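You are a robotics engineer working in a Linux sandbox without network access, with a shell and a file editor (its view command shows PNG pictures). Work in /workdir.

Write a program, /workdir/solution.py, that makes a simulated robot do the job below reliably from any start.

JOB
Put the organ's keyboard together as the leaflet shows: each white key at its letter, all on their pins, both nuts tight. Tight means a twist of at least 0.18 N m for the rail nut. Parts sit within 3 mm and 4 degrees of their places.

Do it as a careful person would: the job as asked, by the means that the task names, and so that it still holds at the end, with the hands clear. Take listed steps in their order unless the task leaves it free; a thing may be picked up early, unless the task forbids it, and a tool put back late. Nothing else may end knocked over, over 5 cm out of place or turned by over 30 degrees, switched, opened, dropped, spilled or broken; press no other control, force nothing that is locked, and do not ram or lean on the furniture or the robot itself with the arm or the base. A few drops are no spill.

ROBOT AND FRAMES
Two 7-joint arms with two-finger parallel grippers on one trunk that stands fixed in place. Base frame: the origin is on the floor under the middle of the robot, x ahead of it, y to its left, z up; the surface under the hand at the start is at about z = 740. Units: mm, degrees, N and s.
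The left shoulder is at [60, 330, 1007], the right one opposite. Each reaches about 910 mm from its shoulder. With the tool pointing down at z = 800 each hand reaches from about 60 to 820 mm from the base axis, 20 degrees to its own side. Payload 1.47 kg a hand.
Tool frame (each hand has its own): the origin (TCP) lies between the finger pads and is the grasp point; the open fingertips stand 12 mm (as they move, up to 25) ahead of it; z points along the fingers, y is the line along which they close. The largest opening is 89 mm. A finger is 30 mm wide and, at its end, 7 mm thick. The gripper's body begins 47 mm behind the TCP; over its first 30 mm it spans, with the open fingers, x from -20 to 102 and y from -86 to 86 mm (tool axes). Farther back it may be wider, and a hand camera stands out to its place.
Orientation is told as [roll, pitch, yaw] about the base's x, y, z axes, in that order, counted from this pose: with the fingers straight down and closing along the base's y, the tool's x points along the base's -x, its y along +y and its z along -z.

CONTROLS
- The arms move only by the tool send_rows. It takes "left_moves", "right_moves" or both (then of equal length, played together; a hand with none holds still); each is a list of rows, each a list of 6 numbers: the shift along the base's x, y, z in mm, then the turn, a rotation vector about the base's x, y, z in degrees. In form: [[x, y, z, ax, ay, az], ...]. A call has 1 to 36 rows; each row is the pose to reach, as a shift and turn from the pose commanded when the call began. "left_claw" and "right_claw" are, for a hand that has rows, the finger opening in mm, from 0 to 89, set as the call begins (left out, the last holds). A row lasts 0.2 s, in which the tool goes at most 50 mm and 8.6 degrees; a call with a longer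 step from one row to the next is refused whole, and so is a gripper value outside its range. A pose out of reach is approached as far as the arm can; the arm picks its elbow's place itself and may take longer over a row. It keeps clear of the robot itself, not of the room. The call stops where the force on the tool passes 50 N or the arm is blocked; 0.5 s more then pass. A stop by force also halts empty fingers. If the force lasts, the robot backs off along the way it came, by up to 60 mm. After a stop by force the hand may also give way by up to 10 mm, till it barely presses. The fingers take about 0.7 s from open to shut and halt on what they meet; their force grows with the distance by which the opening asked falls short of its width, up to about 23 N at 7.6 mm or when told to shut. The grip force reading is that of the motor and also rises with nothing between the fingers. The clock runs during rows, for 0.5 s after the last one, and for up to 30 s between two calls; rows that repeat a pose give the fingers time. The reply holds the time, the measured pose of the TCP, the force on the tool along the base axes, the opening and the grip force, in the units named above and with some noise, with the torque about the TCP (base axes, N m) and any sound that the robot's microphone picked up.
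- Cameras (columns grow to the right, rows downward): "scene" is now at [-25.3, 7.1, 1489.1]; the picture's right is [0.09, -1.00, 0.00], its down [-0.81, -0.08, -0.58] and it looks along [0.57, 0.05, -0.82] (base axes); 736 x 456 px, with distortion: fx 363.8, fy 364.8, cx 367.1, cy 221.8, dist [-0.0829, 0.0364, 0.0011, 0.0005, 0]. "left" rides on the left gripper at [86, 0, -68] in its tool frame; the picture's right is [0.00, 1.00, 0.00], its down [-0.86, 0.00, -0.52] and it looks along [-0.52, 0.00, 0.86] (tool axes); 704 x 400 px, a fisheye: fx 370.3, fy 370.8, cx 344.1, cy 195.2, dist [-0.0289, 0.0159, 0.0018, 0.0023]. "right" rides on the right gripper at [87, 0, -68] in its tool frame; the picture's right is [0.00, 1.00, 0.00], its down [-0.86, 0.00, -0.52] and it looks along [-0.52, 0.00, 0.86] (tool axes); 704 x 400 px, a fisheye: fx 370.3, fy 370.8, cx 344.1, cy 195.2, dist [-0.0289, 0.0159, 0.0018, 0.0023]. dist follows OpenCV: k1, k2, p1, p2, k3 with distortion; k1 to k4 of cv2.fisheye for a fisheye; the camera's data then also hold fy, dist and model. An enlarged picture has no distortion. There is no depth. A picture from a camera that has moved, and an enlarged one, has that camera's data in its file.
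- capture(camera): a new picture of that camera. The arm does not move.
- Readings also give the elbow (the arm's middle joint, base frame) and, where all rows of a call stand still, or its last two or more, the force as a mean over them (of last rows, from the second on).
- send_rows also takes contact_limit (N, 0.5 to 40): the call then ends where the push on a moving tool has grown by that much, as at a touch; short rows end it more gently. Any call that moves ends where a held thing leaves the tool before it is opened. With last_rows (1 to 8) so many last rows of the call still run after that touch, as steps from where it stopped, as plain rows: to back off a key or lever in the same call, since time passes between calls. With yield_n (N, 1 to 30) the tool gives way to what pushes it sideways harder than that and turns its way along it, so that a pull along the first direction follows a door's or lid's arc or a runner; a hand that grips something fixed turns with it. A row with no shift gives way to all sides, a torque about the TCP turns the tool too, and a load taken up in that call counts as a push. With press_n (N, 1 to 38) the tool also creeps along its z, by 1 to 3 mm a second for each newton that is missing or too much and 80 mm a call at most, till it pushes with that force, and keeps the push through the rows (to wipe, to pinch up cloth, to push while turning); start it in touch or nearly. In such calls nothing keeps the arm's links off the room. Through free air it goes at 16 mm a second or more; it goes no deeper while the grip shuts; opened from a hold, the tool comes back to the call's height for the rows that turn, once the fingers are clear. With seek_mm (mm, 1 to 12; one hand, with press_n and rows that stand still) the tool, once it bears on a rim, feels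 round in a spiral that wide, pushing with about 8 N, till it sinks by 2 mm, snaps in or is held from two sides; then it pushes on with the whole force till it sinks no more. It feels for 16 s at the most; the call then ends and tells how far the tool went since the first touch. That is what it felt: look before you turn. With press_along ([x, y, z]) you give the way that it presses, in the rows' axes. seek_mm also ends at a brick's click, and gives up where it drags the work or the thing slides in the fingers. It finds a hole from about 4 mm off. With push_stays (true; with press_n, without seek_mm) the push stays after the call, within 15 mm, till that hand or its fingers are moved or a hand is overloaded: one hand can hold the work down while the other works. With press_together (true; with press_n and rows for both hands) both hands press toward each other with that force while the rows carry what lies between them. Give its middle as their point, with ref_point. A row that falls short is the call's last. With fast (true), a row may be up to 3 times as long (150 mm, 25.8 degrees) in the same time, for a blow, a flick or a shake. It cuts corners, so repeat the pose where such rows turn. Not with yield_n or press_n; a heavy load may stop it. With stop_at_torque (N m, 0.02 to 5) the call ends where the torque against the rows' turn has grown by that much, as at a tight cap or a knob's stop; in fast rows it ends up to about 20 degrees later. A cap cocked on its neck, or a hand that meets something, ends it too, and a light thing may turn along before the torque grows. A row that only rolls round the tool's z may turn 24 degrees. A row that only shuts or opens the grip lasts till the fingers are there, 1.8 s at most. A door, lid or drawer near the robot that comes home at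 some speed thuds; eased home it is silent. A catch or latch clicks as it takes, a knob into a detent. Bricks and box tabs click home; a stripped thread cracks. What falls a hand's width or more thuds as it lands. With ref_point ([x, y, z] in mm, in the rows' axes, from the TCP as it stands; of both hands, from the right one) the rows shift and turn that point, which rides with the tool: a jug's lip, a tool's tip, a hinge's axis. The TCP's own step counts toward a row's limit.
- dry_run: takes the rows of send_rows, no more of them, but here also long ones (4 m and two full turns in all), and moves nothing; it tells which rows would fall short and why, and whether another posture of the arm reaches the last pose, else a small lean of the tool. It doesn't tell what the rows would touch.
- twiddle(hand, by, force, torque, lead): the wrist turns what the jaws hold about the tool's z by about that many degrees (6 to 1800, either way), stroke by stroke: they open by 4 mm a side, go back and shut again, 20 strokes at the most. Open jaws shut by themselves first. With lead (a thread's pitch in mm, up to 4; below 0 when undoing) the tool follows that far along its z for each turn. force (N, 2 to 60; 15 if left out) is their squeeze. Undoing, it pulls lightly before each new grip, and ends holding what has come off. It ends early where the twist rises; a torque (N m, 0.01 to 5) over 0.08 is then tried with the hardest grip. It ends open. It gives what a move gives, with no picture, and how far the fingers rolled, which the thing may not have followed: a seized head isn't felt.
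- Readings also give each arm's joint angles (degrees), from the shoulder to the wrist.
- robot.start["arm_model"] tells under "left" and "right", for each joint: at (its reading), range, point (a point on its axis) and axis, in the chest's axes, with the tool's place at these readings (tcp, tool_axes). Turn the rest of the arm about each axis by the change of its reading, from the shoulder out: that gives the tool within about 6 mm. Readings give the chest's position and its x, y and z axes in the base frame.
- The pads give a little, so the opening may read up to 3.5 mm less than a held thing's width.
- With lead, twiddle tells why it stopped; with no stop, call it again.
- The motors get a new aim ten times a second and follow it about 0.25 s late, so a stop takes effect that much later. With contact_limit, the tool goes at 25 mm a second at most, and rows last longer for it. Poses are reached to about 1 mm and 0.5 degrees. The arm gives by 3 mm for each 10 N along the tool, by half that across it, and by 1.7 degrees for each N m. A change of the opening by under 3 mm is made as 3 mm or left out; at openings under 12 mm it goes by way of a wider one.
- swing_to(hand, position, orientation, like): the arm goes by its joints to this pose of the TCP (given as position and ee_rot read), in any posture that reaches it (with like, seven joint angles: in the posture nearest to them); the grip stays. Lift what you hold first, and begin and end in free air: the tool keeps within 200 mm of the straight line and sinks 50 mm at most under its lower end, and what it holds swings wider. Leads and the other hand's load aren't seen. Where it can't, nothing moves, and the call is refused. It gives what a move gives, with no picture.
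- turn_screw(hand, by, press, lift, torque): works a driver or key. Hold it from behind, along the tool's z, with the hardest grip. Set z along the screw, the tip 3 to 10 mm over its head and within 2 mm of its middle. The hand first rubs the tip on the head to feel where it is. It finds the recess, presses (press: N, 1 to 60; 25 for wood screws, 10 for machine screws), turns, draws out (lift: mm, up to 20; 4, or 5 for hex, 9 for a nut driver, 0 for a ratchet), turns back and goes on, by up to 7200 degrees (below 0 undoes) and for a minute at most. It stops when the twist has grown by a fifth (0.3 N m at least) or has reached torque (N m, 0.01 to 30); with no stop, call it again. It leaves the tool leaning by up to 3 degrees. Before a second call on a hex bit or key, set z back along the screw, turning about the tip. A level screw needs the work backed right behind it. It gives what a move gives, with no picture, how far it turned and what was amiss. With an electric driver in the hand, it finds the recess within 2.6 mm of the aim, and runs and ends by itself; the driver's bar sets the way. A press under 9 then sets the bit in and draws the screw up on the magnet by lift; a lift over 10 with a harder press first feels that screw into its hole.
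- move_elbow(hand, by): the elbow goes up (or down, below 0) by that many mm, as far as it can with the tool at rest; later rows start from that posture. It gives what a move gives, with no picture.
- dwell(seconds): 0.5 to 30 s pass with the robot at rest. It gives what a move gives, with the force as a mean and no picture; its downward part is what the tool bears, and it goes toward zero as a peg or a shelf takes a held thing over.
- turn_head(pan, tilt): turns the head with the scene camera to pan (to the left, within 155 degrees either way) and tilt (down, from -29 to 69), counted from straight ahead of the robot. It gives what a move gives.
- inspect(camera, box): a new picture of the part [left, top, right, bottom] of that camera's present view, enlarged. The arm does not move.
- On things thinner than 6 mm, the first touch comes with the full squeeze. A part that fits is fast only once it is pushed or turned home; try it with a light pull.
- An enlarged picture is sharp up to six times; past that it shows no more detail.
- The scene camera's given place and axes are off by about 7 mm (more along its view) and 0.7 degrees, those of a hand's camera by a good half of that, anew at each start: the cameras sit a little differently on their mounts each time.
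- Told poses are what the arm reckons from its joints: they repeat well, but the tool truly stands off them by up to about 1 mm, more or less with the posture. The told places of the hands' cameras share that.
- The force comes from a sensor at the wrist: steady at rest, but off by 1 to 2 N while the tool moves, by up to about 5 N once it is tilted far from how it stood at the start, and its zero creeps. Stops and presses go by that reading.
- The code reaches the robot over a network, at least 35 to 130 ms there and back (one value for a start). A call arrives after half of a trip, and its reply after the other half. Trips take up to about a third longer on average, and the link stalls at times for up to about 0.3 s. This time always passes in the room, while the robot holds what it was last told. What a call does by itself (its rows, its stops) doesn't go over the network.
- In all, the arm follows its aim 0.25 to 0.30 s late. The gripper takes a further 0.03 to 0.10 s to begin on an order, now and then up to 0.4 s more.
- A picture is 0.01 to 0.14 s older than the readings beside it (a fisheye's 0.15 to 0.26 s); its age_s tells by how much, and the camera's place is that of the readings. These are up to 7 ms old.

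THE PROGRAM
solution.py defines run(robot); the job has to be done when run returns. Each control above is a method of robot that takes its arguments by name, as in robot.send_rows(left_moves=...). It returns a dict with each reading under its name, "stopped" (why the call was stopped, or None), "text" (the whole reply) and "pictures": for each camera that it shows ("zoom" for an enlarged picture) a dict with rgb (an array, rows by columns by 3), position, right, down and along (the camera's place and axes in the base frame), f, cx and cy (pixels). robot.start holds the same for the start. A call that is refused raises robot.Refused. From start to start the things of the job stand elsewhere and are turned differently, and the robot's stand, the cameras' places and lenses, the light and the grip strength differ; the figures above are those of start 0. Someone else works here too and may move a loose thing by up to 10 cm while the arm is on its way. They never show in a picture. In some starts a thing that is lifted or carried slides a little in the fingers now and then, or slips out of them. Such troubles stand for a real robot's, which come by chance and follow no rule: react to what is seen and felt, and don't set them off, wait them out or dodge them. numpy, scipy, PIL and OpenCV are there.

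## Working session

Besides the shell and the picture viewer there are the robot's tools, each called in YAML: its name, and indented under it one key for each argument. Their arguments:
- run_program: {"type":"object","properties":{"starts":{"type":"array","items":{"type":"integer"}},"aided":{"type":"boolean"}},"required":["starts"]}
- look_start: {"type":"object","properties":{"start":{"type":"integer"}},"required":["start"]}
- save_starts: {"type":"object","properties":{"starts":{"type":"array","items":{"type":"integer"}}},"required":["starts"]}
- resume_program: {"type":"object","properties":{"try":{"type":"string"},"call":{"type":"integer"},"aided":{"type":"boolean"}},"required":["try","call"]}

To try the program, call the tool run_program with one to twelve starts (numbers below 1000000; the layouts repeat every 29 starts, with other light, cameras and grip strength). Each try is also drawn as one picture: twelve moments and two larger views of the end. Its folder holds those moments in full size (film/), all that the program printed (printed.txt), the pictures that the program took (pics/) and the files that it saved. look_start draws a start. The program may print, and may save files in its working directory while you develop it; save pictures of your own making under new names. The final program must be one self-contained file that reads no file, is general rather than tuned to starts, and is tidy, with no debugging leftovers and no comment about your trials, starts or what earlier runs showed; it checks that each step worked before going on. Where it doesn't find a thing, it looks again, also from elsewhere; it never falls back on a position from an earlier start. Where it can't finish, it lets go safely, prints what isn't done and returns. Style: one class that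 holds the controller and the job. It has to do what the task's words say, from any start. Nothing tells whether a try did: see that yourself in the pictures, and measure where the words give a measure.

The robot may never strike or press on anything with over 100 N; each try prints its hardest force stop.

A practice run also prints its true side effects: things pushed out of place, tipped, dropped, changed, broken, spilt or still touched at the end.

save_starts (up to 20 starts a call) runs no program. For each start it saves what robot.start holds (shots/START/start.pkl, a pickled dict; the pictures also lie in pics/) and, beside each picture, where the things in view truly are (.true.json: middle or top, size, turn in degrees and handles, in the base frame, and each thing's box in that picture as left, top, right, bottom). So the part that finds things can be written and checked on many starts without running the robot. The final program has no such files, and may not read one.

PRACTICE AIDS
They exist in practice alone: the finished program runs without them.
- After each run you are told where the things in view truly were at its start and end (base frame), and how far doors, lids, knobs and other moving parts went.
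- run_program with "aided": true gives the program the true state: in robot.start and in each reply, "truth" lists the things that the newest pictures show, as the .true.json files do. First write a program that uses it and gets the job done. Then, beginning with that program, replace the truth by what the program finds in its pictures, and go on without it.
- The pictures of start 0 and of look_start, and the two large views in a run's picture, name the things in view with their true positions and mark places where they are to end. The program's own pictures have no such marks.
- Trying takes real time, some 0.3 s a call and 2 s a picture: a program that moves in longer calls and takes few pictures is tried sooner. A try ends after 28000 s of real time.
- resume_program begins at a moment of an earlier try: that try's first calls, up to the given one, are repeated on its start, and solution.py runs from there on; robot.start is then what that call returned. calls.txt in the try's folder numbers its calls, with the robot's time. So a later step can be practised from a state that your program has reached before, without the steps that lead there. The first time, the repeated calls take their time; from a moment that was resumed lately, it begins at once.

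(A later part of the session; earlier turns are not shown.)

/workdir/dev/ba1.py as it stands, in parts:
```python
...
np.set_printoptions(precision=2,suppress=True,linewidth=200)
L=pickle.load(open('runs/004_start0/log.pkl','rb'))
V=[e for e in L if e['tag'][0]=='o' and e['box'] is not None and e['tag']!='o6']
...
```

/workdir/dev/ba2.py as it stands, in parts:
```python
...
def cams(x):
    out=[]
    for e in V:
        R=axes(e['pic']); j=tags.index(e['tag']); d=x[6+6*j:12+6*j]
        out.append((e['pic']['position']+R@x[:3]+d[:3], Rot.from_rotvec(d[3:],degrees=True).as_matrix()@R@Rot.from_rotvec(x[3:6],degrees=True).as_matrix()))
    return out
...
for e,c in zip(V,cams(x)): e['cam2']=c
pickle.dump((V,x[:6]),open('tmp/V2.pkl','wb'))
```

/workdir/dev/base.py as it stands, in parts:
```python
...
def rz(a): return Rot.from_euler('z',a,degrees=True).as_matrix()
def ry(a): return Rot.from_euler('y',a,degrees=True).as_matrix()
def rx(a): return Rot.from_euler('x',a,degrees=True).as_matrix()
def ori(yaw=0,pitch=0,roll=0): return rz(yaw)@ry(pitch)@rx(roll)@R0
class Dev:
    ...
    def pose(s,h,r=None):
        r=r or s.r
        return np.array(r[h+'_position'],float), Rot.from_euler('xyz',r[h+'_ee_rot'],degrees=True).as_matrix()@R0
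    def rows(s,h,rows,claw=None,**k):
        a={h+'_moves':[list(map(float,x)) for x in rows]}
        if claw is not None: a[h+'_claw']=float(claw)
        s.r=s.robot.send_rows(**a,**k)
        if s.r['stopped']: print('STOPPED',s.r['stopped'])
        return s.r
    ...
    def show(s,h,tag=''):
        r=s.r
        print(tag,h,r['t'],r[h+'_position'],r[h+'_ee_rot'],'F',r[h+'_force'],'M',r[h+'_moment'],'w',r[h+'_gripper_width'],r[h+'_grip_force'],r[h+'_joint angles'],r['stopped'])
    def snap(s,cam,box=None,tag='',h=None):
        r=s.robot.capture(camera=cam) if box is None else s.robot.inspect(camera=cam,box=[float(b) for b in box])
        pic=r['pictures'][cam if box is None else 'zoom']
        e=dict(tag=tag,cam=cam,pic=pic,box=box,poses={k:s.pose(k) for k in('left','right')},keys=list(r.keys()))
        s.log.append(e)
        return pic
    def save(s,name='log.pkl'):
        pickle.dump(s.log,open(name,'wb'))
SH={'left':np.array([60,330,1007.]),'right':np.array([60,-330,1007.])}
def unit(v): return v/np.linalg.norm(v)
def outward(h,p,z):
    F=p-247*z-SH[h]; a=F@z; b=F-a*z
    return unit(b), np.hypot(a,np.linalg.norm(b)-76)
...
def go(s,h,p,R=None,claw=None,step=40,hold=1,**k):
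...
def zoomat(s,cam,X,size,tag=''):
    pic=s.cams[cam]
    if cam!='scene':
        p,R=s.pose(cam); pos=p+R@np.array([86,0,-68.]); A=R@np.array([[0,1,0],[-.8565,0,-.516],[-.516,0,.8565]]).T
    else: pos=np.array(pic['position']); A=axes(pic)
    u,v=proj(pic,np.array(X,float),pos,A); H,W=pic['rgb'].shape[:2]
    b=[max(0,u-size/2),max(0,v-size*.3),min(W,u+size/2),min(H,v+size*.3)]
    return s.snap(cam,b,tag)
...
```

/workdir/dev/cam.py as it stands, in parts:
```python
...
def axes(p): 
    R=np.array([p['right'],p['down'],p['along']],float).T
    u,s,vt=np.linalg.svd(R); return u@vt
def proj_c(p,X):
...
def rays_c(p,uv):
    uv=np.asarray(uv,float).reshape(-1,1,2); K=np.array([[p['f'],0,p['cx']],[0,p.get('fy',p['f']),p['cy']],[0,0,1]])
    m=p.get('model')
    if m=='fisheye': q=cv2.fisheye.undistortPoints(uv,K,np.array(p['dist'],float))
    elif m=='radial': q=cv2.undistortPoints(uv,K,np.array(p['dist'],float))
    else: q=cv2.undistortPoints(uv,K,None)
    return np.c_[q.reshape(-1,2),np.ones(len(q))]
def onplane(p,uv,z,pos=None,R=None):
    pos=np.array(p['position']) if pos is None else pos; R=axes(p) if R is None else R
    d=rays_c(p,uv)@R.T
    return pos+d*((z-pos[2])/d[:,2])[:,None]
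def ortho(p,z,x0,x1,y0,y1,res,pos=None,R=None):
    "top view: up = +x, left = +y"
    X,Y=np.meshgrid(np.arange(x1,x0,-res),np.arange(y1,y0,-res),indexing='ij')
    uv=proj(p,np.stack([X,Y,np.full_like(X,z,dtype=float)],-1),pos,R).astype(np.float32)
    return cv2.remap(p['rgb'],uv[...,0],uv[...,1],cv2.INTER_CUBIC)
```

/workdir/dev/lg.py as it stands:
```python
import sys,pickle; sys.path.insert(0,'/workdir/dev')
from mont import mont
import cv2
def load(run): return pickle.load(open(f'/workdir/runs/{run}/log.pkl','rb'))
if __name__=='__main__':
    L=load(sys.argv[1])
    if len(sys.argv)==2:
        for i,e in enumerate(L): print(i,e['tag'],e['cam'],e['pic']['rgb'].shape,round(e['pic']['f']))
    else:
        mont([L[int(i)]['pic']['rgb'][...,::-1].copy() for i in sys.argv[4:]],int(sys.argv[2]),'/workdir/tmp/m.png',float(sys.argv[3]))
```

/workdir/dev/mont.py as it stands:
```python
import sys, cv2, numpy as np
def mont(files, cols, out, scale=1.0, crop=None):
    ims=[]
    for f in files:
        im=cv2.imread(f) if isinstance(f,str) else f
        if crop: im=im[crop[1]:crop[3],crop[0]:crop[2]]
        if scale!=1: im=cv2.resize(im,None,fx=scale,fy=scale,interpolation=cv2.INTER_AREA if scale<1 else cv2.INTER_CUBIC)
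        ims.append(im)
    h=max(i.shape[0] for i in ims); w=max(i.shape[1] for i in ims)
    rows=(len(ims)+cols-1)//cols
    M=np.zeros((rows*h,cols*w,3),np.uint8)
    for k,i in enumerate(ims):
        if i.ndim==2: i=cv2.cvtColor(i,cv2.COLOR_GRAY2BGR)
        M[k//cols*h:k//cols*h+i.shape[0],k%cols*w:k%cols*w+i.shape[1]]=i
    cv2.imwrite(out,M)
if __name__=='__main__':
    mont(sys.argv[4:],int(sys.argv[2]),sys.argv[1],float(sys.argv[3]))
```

View /workdir/tmp/m.png

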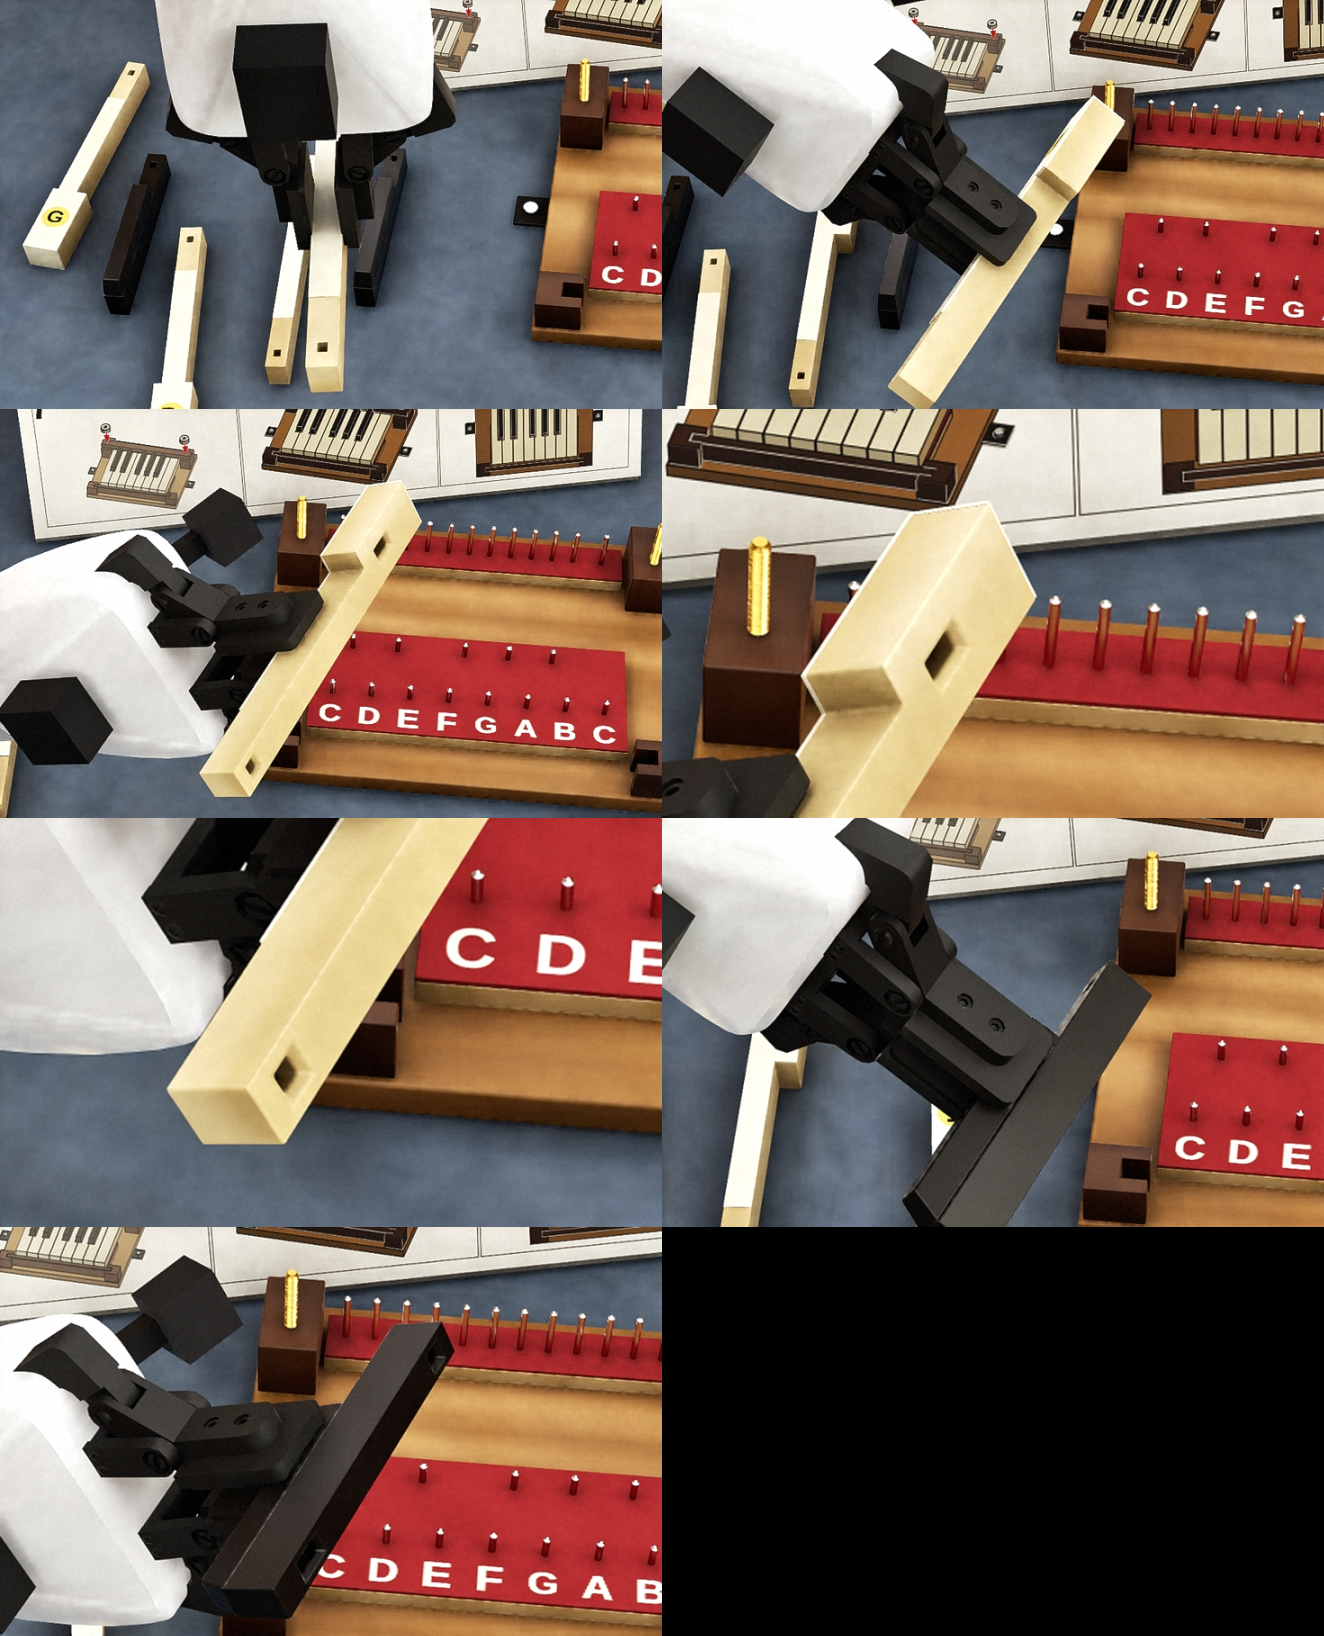

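```bash
cd /workdir; python3 dev/lg.py 005_start0 3 0.7 0 1 2 4 5 15; python3 -c "
import sys; sys.path.insert(0,'dev')
from lg import *
L=load('005_start0')
for i in (0,5): print({k:v for k,v in L[i]['pic'].items() if k!='rgb'})"
```

```text
{'position': array([349.5, 171.2, 858.1]), 'right': array([-0.3446,  0.9387, -0.002 ]), 'down': array([0.8025, 0.2958, 0.5182]), 'along': array([ 0.487 ,  0.1771, -0.8553]), 'f': 369.7, 'cx': 335.5, 'cy': 204.5, 'age_s': 0.177}
{'position': array([635.4, 147. , 917.7]), 'right': array([ 0.1545, -0.988 ,  0.0038]), 'down': array([-0.8453, -0.1302,  0.5182]), 'along': array([-0.5115, -0.0832, -0.8553]), 'f': 369.7, 'cx': 335.5, 'cy': 343.1, 'age_s': 0.159}
```

View /workdir/tmp/m.png

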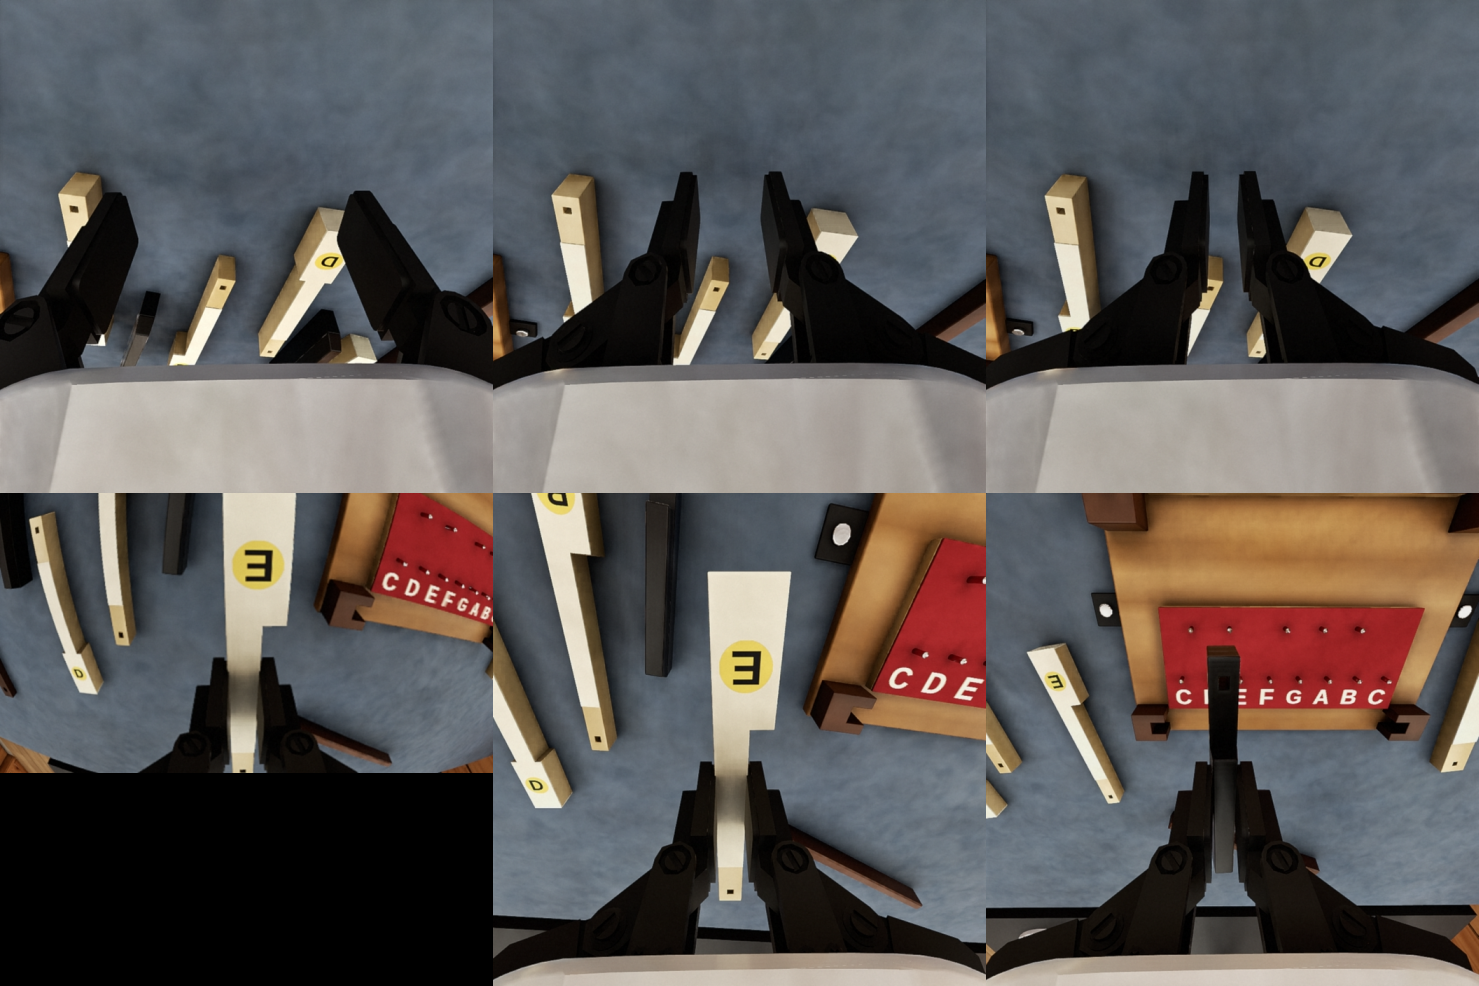

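```bash
cd /workdir; cat > dev/o1.py <<'EOF'
import sys; sys.path.insert(0,'dev')
from cam import *
np.set_printoptions(precision=2,suppress=True,linewidth=200)
V,he=pickle.load(open('tmp/V2.pkl','rb'))
def cam(p):
    R=axes(p); return p['position']+R@he[:3], R@Rot.from_rotvec(he[3:],degrees=True).as_matrix()
def tri(*obs):
    A=np.zeros((3,3)); b=np.zeros(3)
    for p,uv in obs:
        c,R=cam(p); d=R@rays_c(p,uv)[0]; d/=np.linalg.norm(d); M=np.eye(3)-np.outer(d,d); A+=M; b+=M@c
    return np.linalg.solve(A,b)
def grid(im,x1,y1,res,step=10):
    im=im[...,::-1].copy()
    for x in np.arange(np.floor(x1/step)*step,x1-im.shape[0]*res,-step):
        v=int(round((x1-x)/res)); cv2.line(im,(0,v),(12,v),(0,255,0),1); cv2.putText(im,str(int(x)),(14,v+4),0,0.35,(0,255,0))
    for y in np.arange(np.floor(y1/step)*step,y1-im.shape[1]*res,-step):
        u=int(round((y1-y)/res)); cv2.line(im,(u,0),(u,12),(0,255,0),1); cv2.putText(im,str(int(y)),(u-10,22),0,0.35,(0,255,0))
    return im
if __name__=='__main__':
    L=pickle.load(open('runs/004_start0/log.pkl','rb'))
    for i,e in enumerate(L): print(i,e['tag'],e['box'],end='; ')
    from mont import mont
    mont([L[i]['pic']['rgb'][...,::-1].copy() for i in (1,4,7,10)],2,'tmp/m.png')
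EOF
python3 dev/o1.py
```

```text
0 o0 None; 1 o0 [176, 0, 528, 200]; 2 o0 [176, 130, 528, 330]; 3 o1 None; 4 o1 [176, 0, 528, 200]; 5 o1 [176, 130, 528, 330]; 6 o2 None; 7 o2 [176, 0, 528, 200]; 8 o2 [176, 130, 528, 330]; 9 o3 None; 10 o3 [176, 0, 528, 200]; 11 o3 [176, 130, 528, 330]; 12 o4 None; 13 o4 [176, 0, 528, 200]; 14 o4 [176, 130, 528, 330]; 15 o5 None; 16 o5 [176, 0, 528, 200]; 17 o5 [176, 130, 528, 330]; 18 o6 None; 19 o6 [176, 0, 528, 200]; 20 o6 [176, 130, 528, 330]; 21 k None; 22 k [176, 0, 528, 200]; 23 k [176, 130, 528, 330]; 24 k None; 25 k [176, 0, 528, 200]; 26 k [176, 130, 528, 330]; 27 rail None; 28 rail [0, 50, 352, 250]; 29 rail [352, 50, 704, 250]; 30 nut None; 31 nut [234, 20, 474, 160]; 32 nut [234, 200, 474, 340]; 33 strip None; 
```

View /workdir/tmp/m.png

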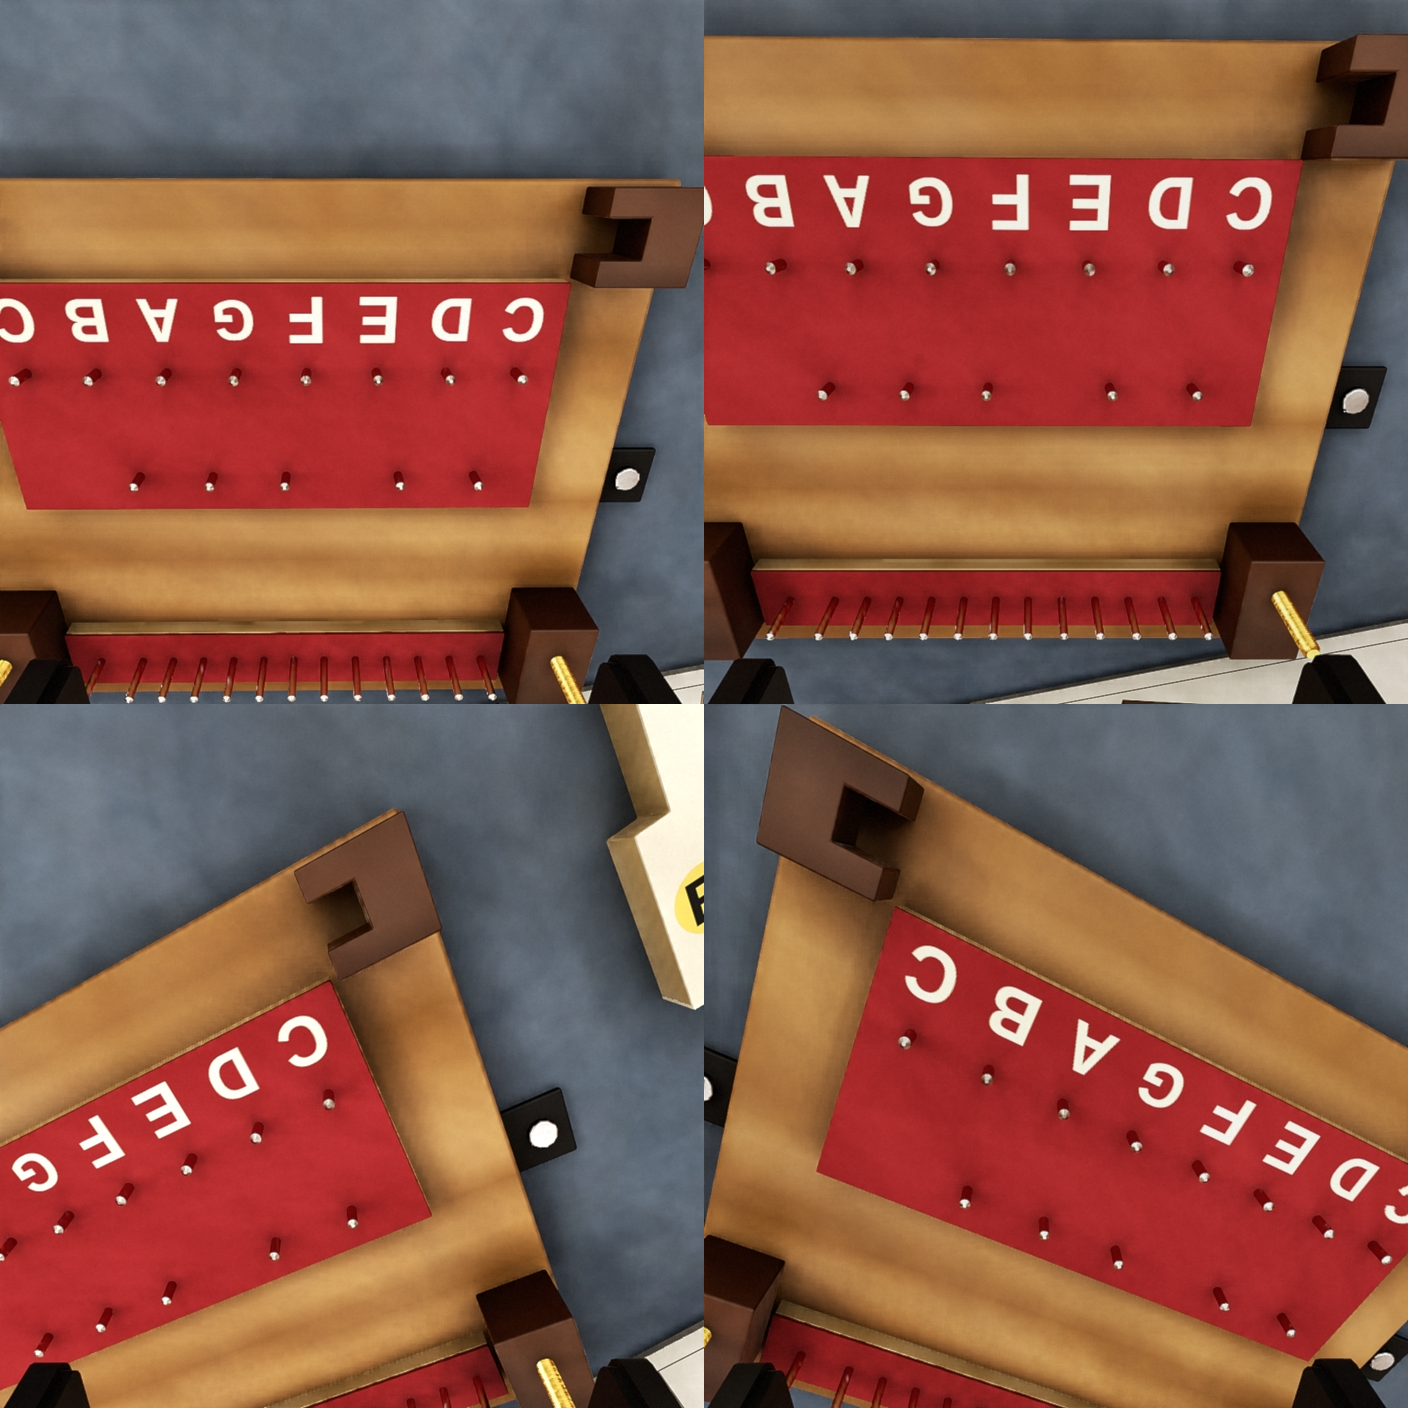

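```bash
cd /workdir; cat > dev/o2.py <<'EOF'
from o1 import *
L=pickle.load(open('runs/004_start0/log.pkl','rb'))
P=lambda i:L[i]['pic']
def T(n,*o): print(n,tri(*[(P(i),uv) for i,uv in o])-[0,-49.9,740])
def Z(n,i,uv,z): print(n,onplane(P(i),uv,z+740,*cam(P(i)))-[0,-49.9,740])
T('felt LF',(1,(570,283)),(4,(597,160)),(7,(331,277)))
T('felt LR',(1,(529,507)),(4,(547,425)),(7,(431,511)))
T('felt RR',(1,(27,509)),(10,(113,467)))
T('fpost outer rear',(1,(686,287)),(7,(441,228)))
T('fpost inner rear',(1,(596,287)),(7,(338,275)),(4,(616,158)))
T('fpost inner front',(1,(615,187)),(7,(296,167)),(4,(654,35)))
T('slot end front',(1,(652,218)),(7,(354,176)),(4,(692,73)))
T('slot end rear',(1,(643,257)),(7,(373,219)),(4,(678,122)))
T('rpost FI',(1,(523,630)),(4,(538,563)),(7,(496,625)))
T('rpost FO',(1,(598,629)),(4,(620,562)),(7,(565,597)))
T('rfelt FL',(1,(503,632)),(4,(516,572)))
T('rfelt FR',(1,(66,635)),(4,(48,571)))
T('base FL',(1,(681,181)),(7,(394,106)))
T('stud base',(1,(557,662)),(4,(575,596)),(7,(545,660)))
T('pin0',(1,(492,694)),(4,(503,635)))
T('pin12',(4,(67,635)),(10,(74,690)))
Z('fpost outer front',7,(405,107),36)
Z('rpost RI',4,(525,659),41)
Z('rpost base',4,[(527,523),(595,522)],12)
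Z('rfelt rear',4,(505,625),21)
Z('pins',4,[(u,635) for u in (503,467,431,395,360,324,289,253,219,184,149,115,67)],42)
Z('pinfeet',4,[(488,600)],21)
Z('base rear',4,[(300,637)],12)
Z('bracket',1,[(617,449),(655,448),(644,502),(628,479)],3)
# keys: B in 25
from mont import mont
ims=[]
for i,z,b in((22,758,(450,700,90,300)),(22,769,(450,700,90,300))):
    ims.append(grid(ortho(P(i),z,*b,0.3,*cam(P(i))),b[1],b[3],0.3))
mont(ims,2,'tmp/m.png')
EOF
PYTHONPATH=dev python3 dev/o2.py
```

```text
Traceback (most recent call last):
  File "/workdir/dev/o2.py", line 1, in <module>
    from o1 import *
  File "/workdir/dev/o1.py", line 2, in <module>
    from cam import *
  File "/workdir/dev/cam.py", line 1, in <module>
    import numpy as np, cv2, pickle
ModuleNotFoundError: No module named 'cv2'
```

View /workdir/tmp/m.png

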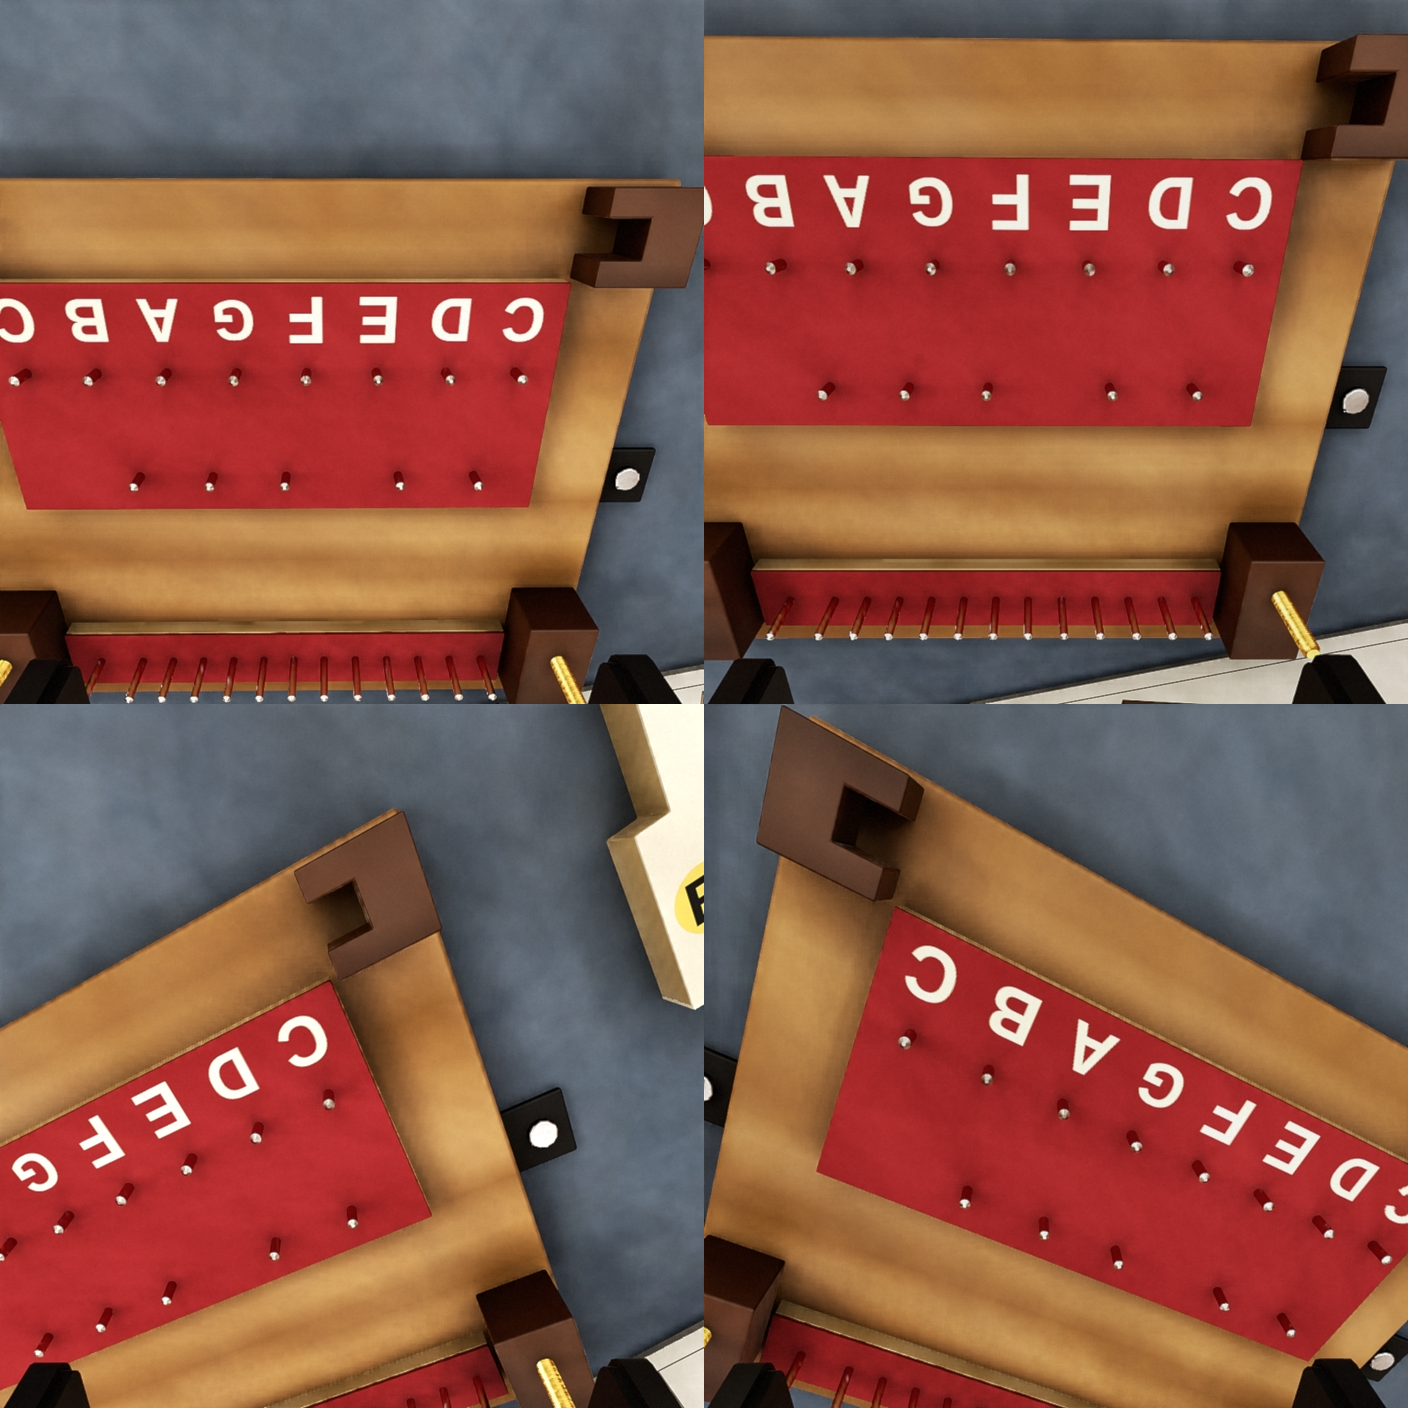

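```bash
cd /workdir; python3 dev/o2.py
```

```text
felt LF [584.94  96.13  19.39]
felt LR [664.16  95.73  21.06]
felt RR [663.65 -96.04  21.21]
fpost outer rear [584.43 125.42  34.59]
fpost inner rear [584.38  98.51  30.53]
fpost inner front [558.68  99.47  31.44]
slot end front [566.22 110.98  32.74]
slot end rear [576.37 111.57  31.07]
rpost FI [720.01 101.26  24.26]
rpost FO [710.84 126.81  35.18]
rfelt FL [731.79  97.29  14.02]
rfelt FR [726.5  -96.43  20.12]
base FL [557.17 126.76  13.21]
stud base [725.61 111.95  40.14]
pin0 [746.74  88.51  37.32]
pin12 [742.39 -84.64  40.95]
fpost outer front [[559.06 126.1   36.  ]]
rpost RI [[756.15  97.54  41.  ]]
rpost base [[709.14  98.6   12.  ]
 [708.74 126.22  12.  ]]
rfelt rear [[754.69  94.19  21.  ]]
pins [[742.72  86.36  42.  ]
 [742.66  72.19  42.  ]
 [742.61  58.03  42.  ]
 [742.55  43.89  42.  ]
 [742.5   30.15  42.  ]
 [742.45  16.03  42.  ]
 [742.39   2.31  42.  ]
 [742.34 -11.78  42.  ]
 [742.29 -25.09  42.  ]
 [742.23 -38.77  42.  ]
 [742.18 -52.44  42.  ]
 [742.13 -65.71  42.  ]
 [742.06 -84.42  42.  ]]
pinfeet [[741.24  85.01  21.  ]]
base rear [[768.61   4.69  12.  ]]
bracket [[648.31 133.48   3.  ]
 [647.99 148.52   3.  ]
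 [672.   150.51   3.  ]
 [661.42 141.15   3.  ]]
```

```bash
cd /workdir; cat > dev/leaf.py <<'EOF'
from cam import *
from mont import mont
ims=[]
for s in range(20):
    st=pickle.load(open(f'shots/{s}/start.pkl','rb')); p=st['pictures']['scene']
    im=p['rgb'].astype(float)
    m=((im[...,0]>2.6*im[...,1])&(im[...,2]>0.85*im[...,1])&(im[...,0]>50)).astype(np.uint8)
    m=cv2.morphologyEx(m,cv2.MORPH_CLOSE,np.ones((3,3)))
    n,lab,stt,c=cv2.connectedComponentsWithStats(m); k=1+np.argmax(stt[1:,4])
    v,u=np.nonzero(lab==k); X=onplane(p,np.c_[u,v],761)
    (x,y),_,_=cv2.minAreaRect(X[:,:2].astype(np.float32))
    o=ortho(p,740,x+60,x+360,y-330,y+330,2)[...,::-1].copy()
    for dx in (150,200,250): cv2.line(o,(0,(360-dx)//2),(330,(360-dx)//2),(0,255,0),1)
    cv2.putText(o,str(s),(3,12),0,0.45,(0,255,255))
    ims.append(o)
mont(ims,4,'tmp/m.png')
EOF
python3 dev/leaf.py
```

```text
(no output)
```

View /workdir/tmp/m.png

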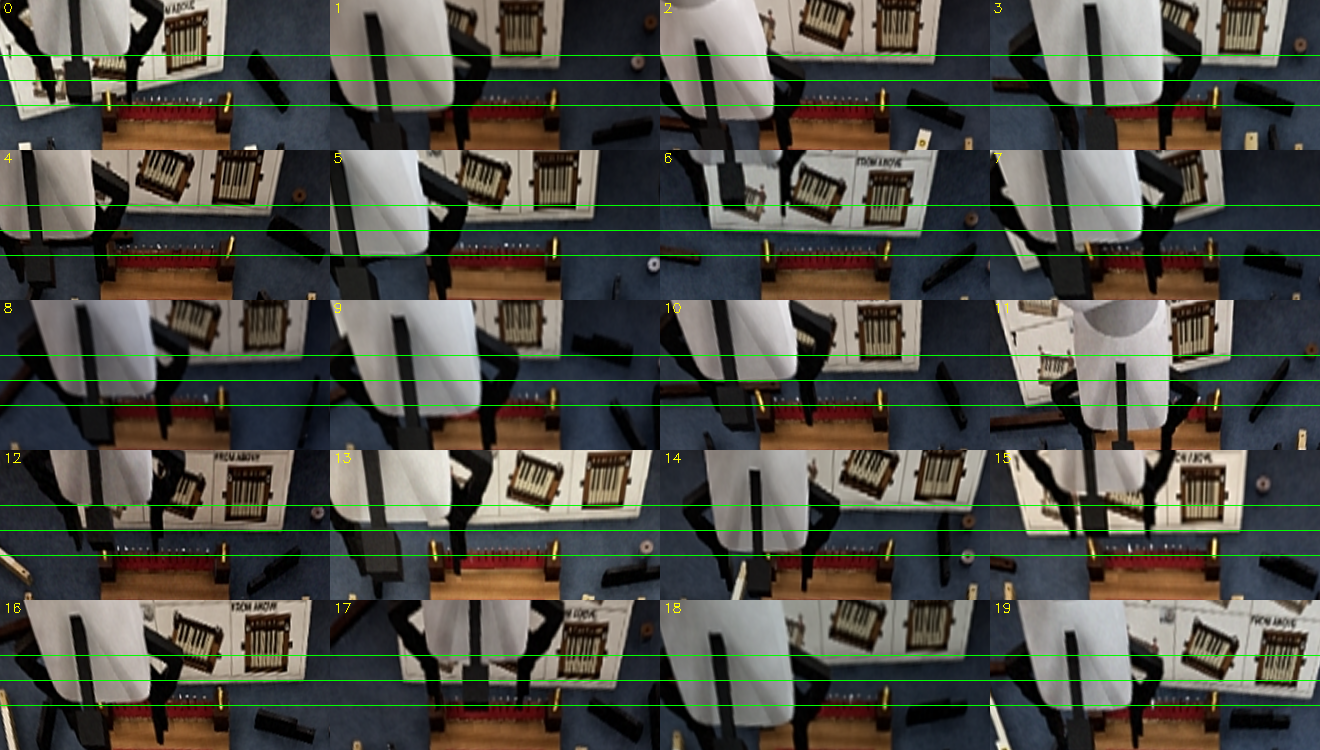

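```bash
cd /workdir; cat >> dev/base.py <<'EOF'
CAMP=np.array([86,0,-68.]); CAMR=np.array([[0,1,0],[-.8565,0,-.516],[-.516,0,.8565]]).T
def lookpose(X,dist,R): return np.array(X,float)-dist*(R@CAMR)[:,2]-R@CAMP
def cover(s,h,pts,tag=''):
    pic=s.cams[h]; p,R=s.pose(h); c=(np.array(pts,float)-(p+R@CAMP))@(R@CAMR); q=c[:,:2]/c[:,2:]
    lo,hi=q.min(0),q.max(0); m=(lo+hi)/2; r=min(max(hi-lo)/2*1.05,0.95); m=np.clip(m,-0.55,0.55)
    uv=proj_c(pic,np.array([[m[0]-r,m[1],1],[m[0]+r,m[1],1],[m[0],m[1],1]]))
    v=np.clip((uv[:,1].min()+uv[:,1].max())/2,8,392)
    return s.snap(h,[max(0,uv[0,0]),v-8,min(704,uv[1,0]),v+8],tag)
Dev.cover=cover
def boxpts(c,size,yaw):
    return np.array([[a,b,z] for a in(-.5,.5) for b in(-.5,.5) for z in(-.5,.5)])*size@rz(yaw).T+c
EOF
cat > dev/e3.py <<'EOF'
def run(robot):
    d=Dev(robot); d.cams=robot.start['pictures']
    C=np.array([660,-50,765.]); B=boxpts(C,[215,255,50],0)
    d.go('left',(450,300,950),ori(90)); d.go('left',(450,300,950),ori(180))
    d.go('right',(450,-350,950),ori(-90)); d.go('right',(450,-350,950),ori(-180))
    for h,sg in (('left',1),('right',-1)):
        for yaw,pitch,roll,dist,off in [(180,-25,0,240,-25),(130,-20,0,230,0),(90,-10,0,220,0),(45,-5,0,230,0),(0,0,0,230,0),(0,-12,-15,210,0),(90,-10,-25,220,0),(225,-30,-10,240,-25),(270,-10,-20,230,0)]:
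            R=rx(sg*roll)@ry(pitch)@ori(sg*yaw)
            p=lookpose(C+[off,0,0],dist,R)
            while outward(h,p,R[:,2])[1]>640: p+=unit(SH[h]-p)*[5,5,0]
            d.go(h,p,R,claw=89,hold=2); d.show(h)
            d.cover(h,B,'organ')
        d.go(h,(450,sg*350,950),ori(sg*180))
    parts=[('D',526,284,-81,169),('G',668,375,-96,169),('B',593,224,94,169),('E',549,133,99,169),('K',632,181,-91,120),('rail',505,438,94,252),('strip',380,-37,-27,220),('C',570,-332,-99,169),('A',582,-425,-87,169),('F',605,-539,150,169),('W',593,-229,98,169),('K2',627,-282,-87,120)]
    for n,x,y,yaw,L in parts:
        h='left' if y>-100 else 'right'; sg=1 if h=='left' else -1
        c=np.array([x,y,752.]); B=boxpts(c,[30,L+16,30],yaw)
        for yw,pitch in [(180,-28),(90,0),(-90,0)][::1 if n in 'D B K strip C F K2'.split() else -1]:
            R=ry(pitch)@ori(yw)
            p=lookpose(c,max(L*0.9,175),R)
            while outward(h,p,R[:,2])[1]>640: p+=unit(SH[h]-p)*[5,5,0]
            d.go(h,p,R,hold=2)
            d.cover(h,B,n)
        if n=='strip': d.go(h,(450,sg*350,950),ori(sg*180))
    d.go('right',(450,-350,950),ori(-180))
    h='left'
    d.go(h,(520,100,850),ori(180),hold=3); d.show(h)
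    for r in [[.3,0,0,0,0,0]]*3+[[-.3,0,0,0,0,0]]*3+[[0,.3,0,0,0,0]]*3+[[0,-.3,0,0,0,0]]*3+[[0,0,0,0,0,.15]]*3+[[0,0,0,0,0,-.15]]*3+[[0]*6]*2:
        d.rows(h,[r,r]); print(r,d.r[h+'_position'],d.r[h+'_ee_rot'])
    for w in (89,30):
      for R in (ry(-50)@ori(90),ry(-50)@ori(180)):
        d.go(h,(520,100,950),R,claw=w,hold=3); d.show(h)
        d.zoomat('scene',np.array([520,100,950])-R[:,2]*110,260,'grip')
    d.save()
EOF
cat dev/cam.py dev/base.py dev/e3.py > solution.py
```

```text
(no output)
```

run_program:
  starts: [0]
  aided: true

```text
start 0: the program ran to its end; ended at 261 s after 160 calls; force stops 0; side effects: none; picture: runs/006_start0/film.png
truly, at the start (base frame, mm): white organ key middle [570.0, -332.0, 749.0], turned -99.0 degrees; black organ key middle [610.0, 332.0, 754.0], turned -88.0 degrees; white organ key middle [526.0, 284.0, 749.0], turned -81.0 degrees; black organ key middle [632.0, 181.0, 754.0], turned -91.0 degrees; white organ key middle [549.0, 133.0, 749.0], turned 99.0 degrees; white organ key middle [605.0, -539.0, 749.0], turned 150.0 degrees; black organ key middle [627.0, -282.0, 754.0], turned -87.0 degrees; white organ key middle [668.0, 375.0, 749.0], turned -96.0 degrees; black organ key middle [615.0, -385.0, 754.0], turned -88.0 degrees; white organ key middle [582.0, -425.0, 749.0], turned -87.0 degrees; black organ key middle [813.0, -255.0, 754.0], turned 127.0 degrees; white organ key middle [593.0, 224.0, 749.0], turned 94.0 degrees; wide organ key middle [593.0, -229.0, 749.0], turned 98.0 degrees; front strip middle [380.0, -37.0, 751.0], turned -117.0 degrees; hold-down rail middle [505.0, 438.0, 746.0], turned 4.0 degrees; rail nut middle [829.0, -398.0, 748.0], turned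 -107.0 degrees
truly, at the end (base frame, mm): white organ key middle [570.0, -332.0, 749.0], turned -99.0 degrees; black organ key middle [610.0, 332.0, 754.0], turned -88.0 degrees; white organ key middle [526.0, 284.0, 749.0], turned -81.0 degrees; black organ key middle [632.0, 181.0, 754.0], turned -91.0 degrees; white organ key middle [549.0, 133.0, 749.0], turned 99.0 degrees; white organ key middle [605.0, -539.0, 749.0], turned 150.0 degrees; black organ key middle [627.0, -282.0, 754.0], turned -87.0 degrees; white organ key middle [668.0, 375.0, 749.0], turned -96.0 degrees; black organ key middle [615.0, -385.0, 754.0], turned -88.0 degrees; white organ key middle [582.0, -425.0, 749.0], turned -87.0 degrees; black organ key middle [813.0, -255.0, 754.0], turned 127.0 degrees; white organ key middle [593.0, 224.0, 749.0], turned 94.0 degrees; wide organ key middle [593.0, -229.0, 749.0], turned 98.0 degrees; front strip middle [380.0, -37.0, 751.0], turned -117.0 degrees; hold-down rail middle [505.0, 438.0, 746.0], turned 4.0 degrees; rail nut middle [829.0, -398.0, 748.0], turned -107.0 degrees
63.4 [638.7, -75.1, 884.3] [10.4, 25.0, -90.1] F [-0.2, -0.1, 0.6] M [-0.02, -0.01, -0.01] w 88.8 0.0 [-35.0, 47.7, 64.9, 103.6, -35.6, 37.3, -48.3] None
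 right 68.6 [589.8, -99.3, 891.0] [-29.1, 13.1, 128.7] F [0.1, -0.5, -0.3] M [0.08, -0.01, 0.04] w 88.8 0.1 [8.1, 12.5, 13.3, 128.2, -31.7, 9.3, 98.1] None
 right 71.1 [637.1, -124.4, 873.1] [-10.0, -20.3, 90.0] F [0.2, -0.1, 0.5] M [-0.02, 0.05, 0.01] w 88.8 0.0 [-10.5, 26.6, 29.0, 107.7, 7.6, 33.7, 100.3] None
 left 226.8 [520.0, 99.5, 850.1] [-0.2, 0.1, 180.0] F [0.0, -0.2, -0.1] M [0.02, -0.01, 0.01] w 88.8 0.1 [-99.9, -29.9, 121.1, 114.5, 31.8, 53.5, 4.6] None
[0.3, 0, 0, 0, 0, 0] [520.8, 99.4, 850.2] [-0.1, 0.1, 180.0]
[0.3, 0, 0, 0, 0, 0] [520.8, 99.5, 850.1] [-0.2, 0.1, 180.0]
[0.3, 0, 0, 0, 0, 0] [520.8, 99.5, 850.1] [-0.2, 0.1, 180.0]
[-0.3, 0, 0, 0, 0, 0] [520.8, 99.5, 850.1] [-0.1, 0.1, 180.0]
[-0.3, 0, 0, 0, 0, 0] [520.8, 99.5, 850.1] [-0.2, 0.1, 180.0]
[-0.3, 0, 0, 0, 0, 0] [520.8, 99.5, 850.1] [-0.2, 0.1, 180.0]
[0, 0.3, 0, 0, 0, 0] [520.8, 99.5, 850.1] [-0.1, 0.1, 180.0]
[0, 0.3, 0, 0, 0, 0] [520.7, 100.8, 850.1] [-0.1, 0.1, 180.0]
[0, 0.3, 0, 0, 0, 0] [520.7, 100.8, 850.1] [-0.2, 0.1, 180.0]
[0, -0.3, 0, 0, 0, 0] [520.7, 100.8, 850.1] [-0.2, 0.1, 180.0]
[0, -0.3, 0, 0, 0, 0] [520.7, 100.8, 850.1] [-0.2, 0.1, 180.0]
[0, -0.3, 0, 0, 0, 0] [519.9, 99.8, 850.1] [-0.2, 0.1, 180.0]
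[0, 0, 0, 0, 0, 0.15] [519.9, 99.7, 850.1] [-0.2, 0.1, 180.0]
[0, 0, 0, 0, 0, 0.15] [519.9, 99.7, 850.1] [-0.2, 0.1, -179.5]
[0, 0, 0, 0, 0, 0.15] [519.9, 99.7, 850.1] [-0.2, 0.1, -179.5]
[0, 0, 0, 0, 0, -0.15] [519.9, 99.7, 850.1] [-0.2, 0.1, -179.5]
[0, 0, 0, 0, 0, -0.15] [519.9, 99.7, 850.1] [-0.2, 0.1, -179.5]
[0, 0, 0, 0, 0, -0.15] [519.9, 99.7, 850.1] [-0.1, 0.1, 180.0]
[0, 0, 0, 0, 0, 0] [519.9, 99.7, 850.1] [-0.2, 0.1, 180.0]
[0, 0, 0, 0, 0, 0] [519.9, 99.7, 850.1] [-0.2, 0.1, 180.0]
 left 250.8 [520.1, 100.2, 949.7] [-49.8, 0.0, 90.1] F [-0.8, -1.8, -0.3] M [0.1, -0.11, 0.13] w 88.8 0.1 [-49.7, -30.4, 77.9, 147.7, -18.4, -4.1, -32.7] None
 left 254.3 [520.2, 100.0, 950.1] [-0.2, 50.0, -180.0] F [-0.9, -1.6, -0.3] M [0.06, -0.11, 0.09] w 88.8 0.0 [-50.5, -33.0, 86.7, 147.3, 23.5, -3.9, 23.5] None
 left 257.8 [519.9, 99.9, 950.4] [-50.2, -0.1, 90.2] F [-0.8, -1.8, -0.4] M [0.09, -0.11, 0.12] w 29.6 0.0 [-49.7, -30.9, 77.8, 147.7, -19.9, -4.2, -31.1] None
 left 261.2 [520.5, 100.2, 950.2] [0.1, 50.0, 179.6] F [-0.9, -1.9, -0.4] M [0.08, -0.13, 0.14] w 29.6 0.1 [-50.4, -31.9, 86.2, 147.7, 21.7, -4.8, 24.1] None
```

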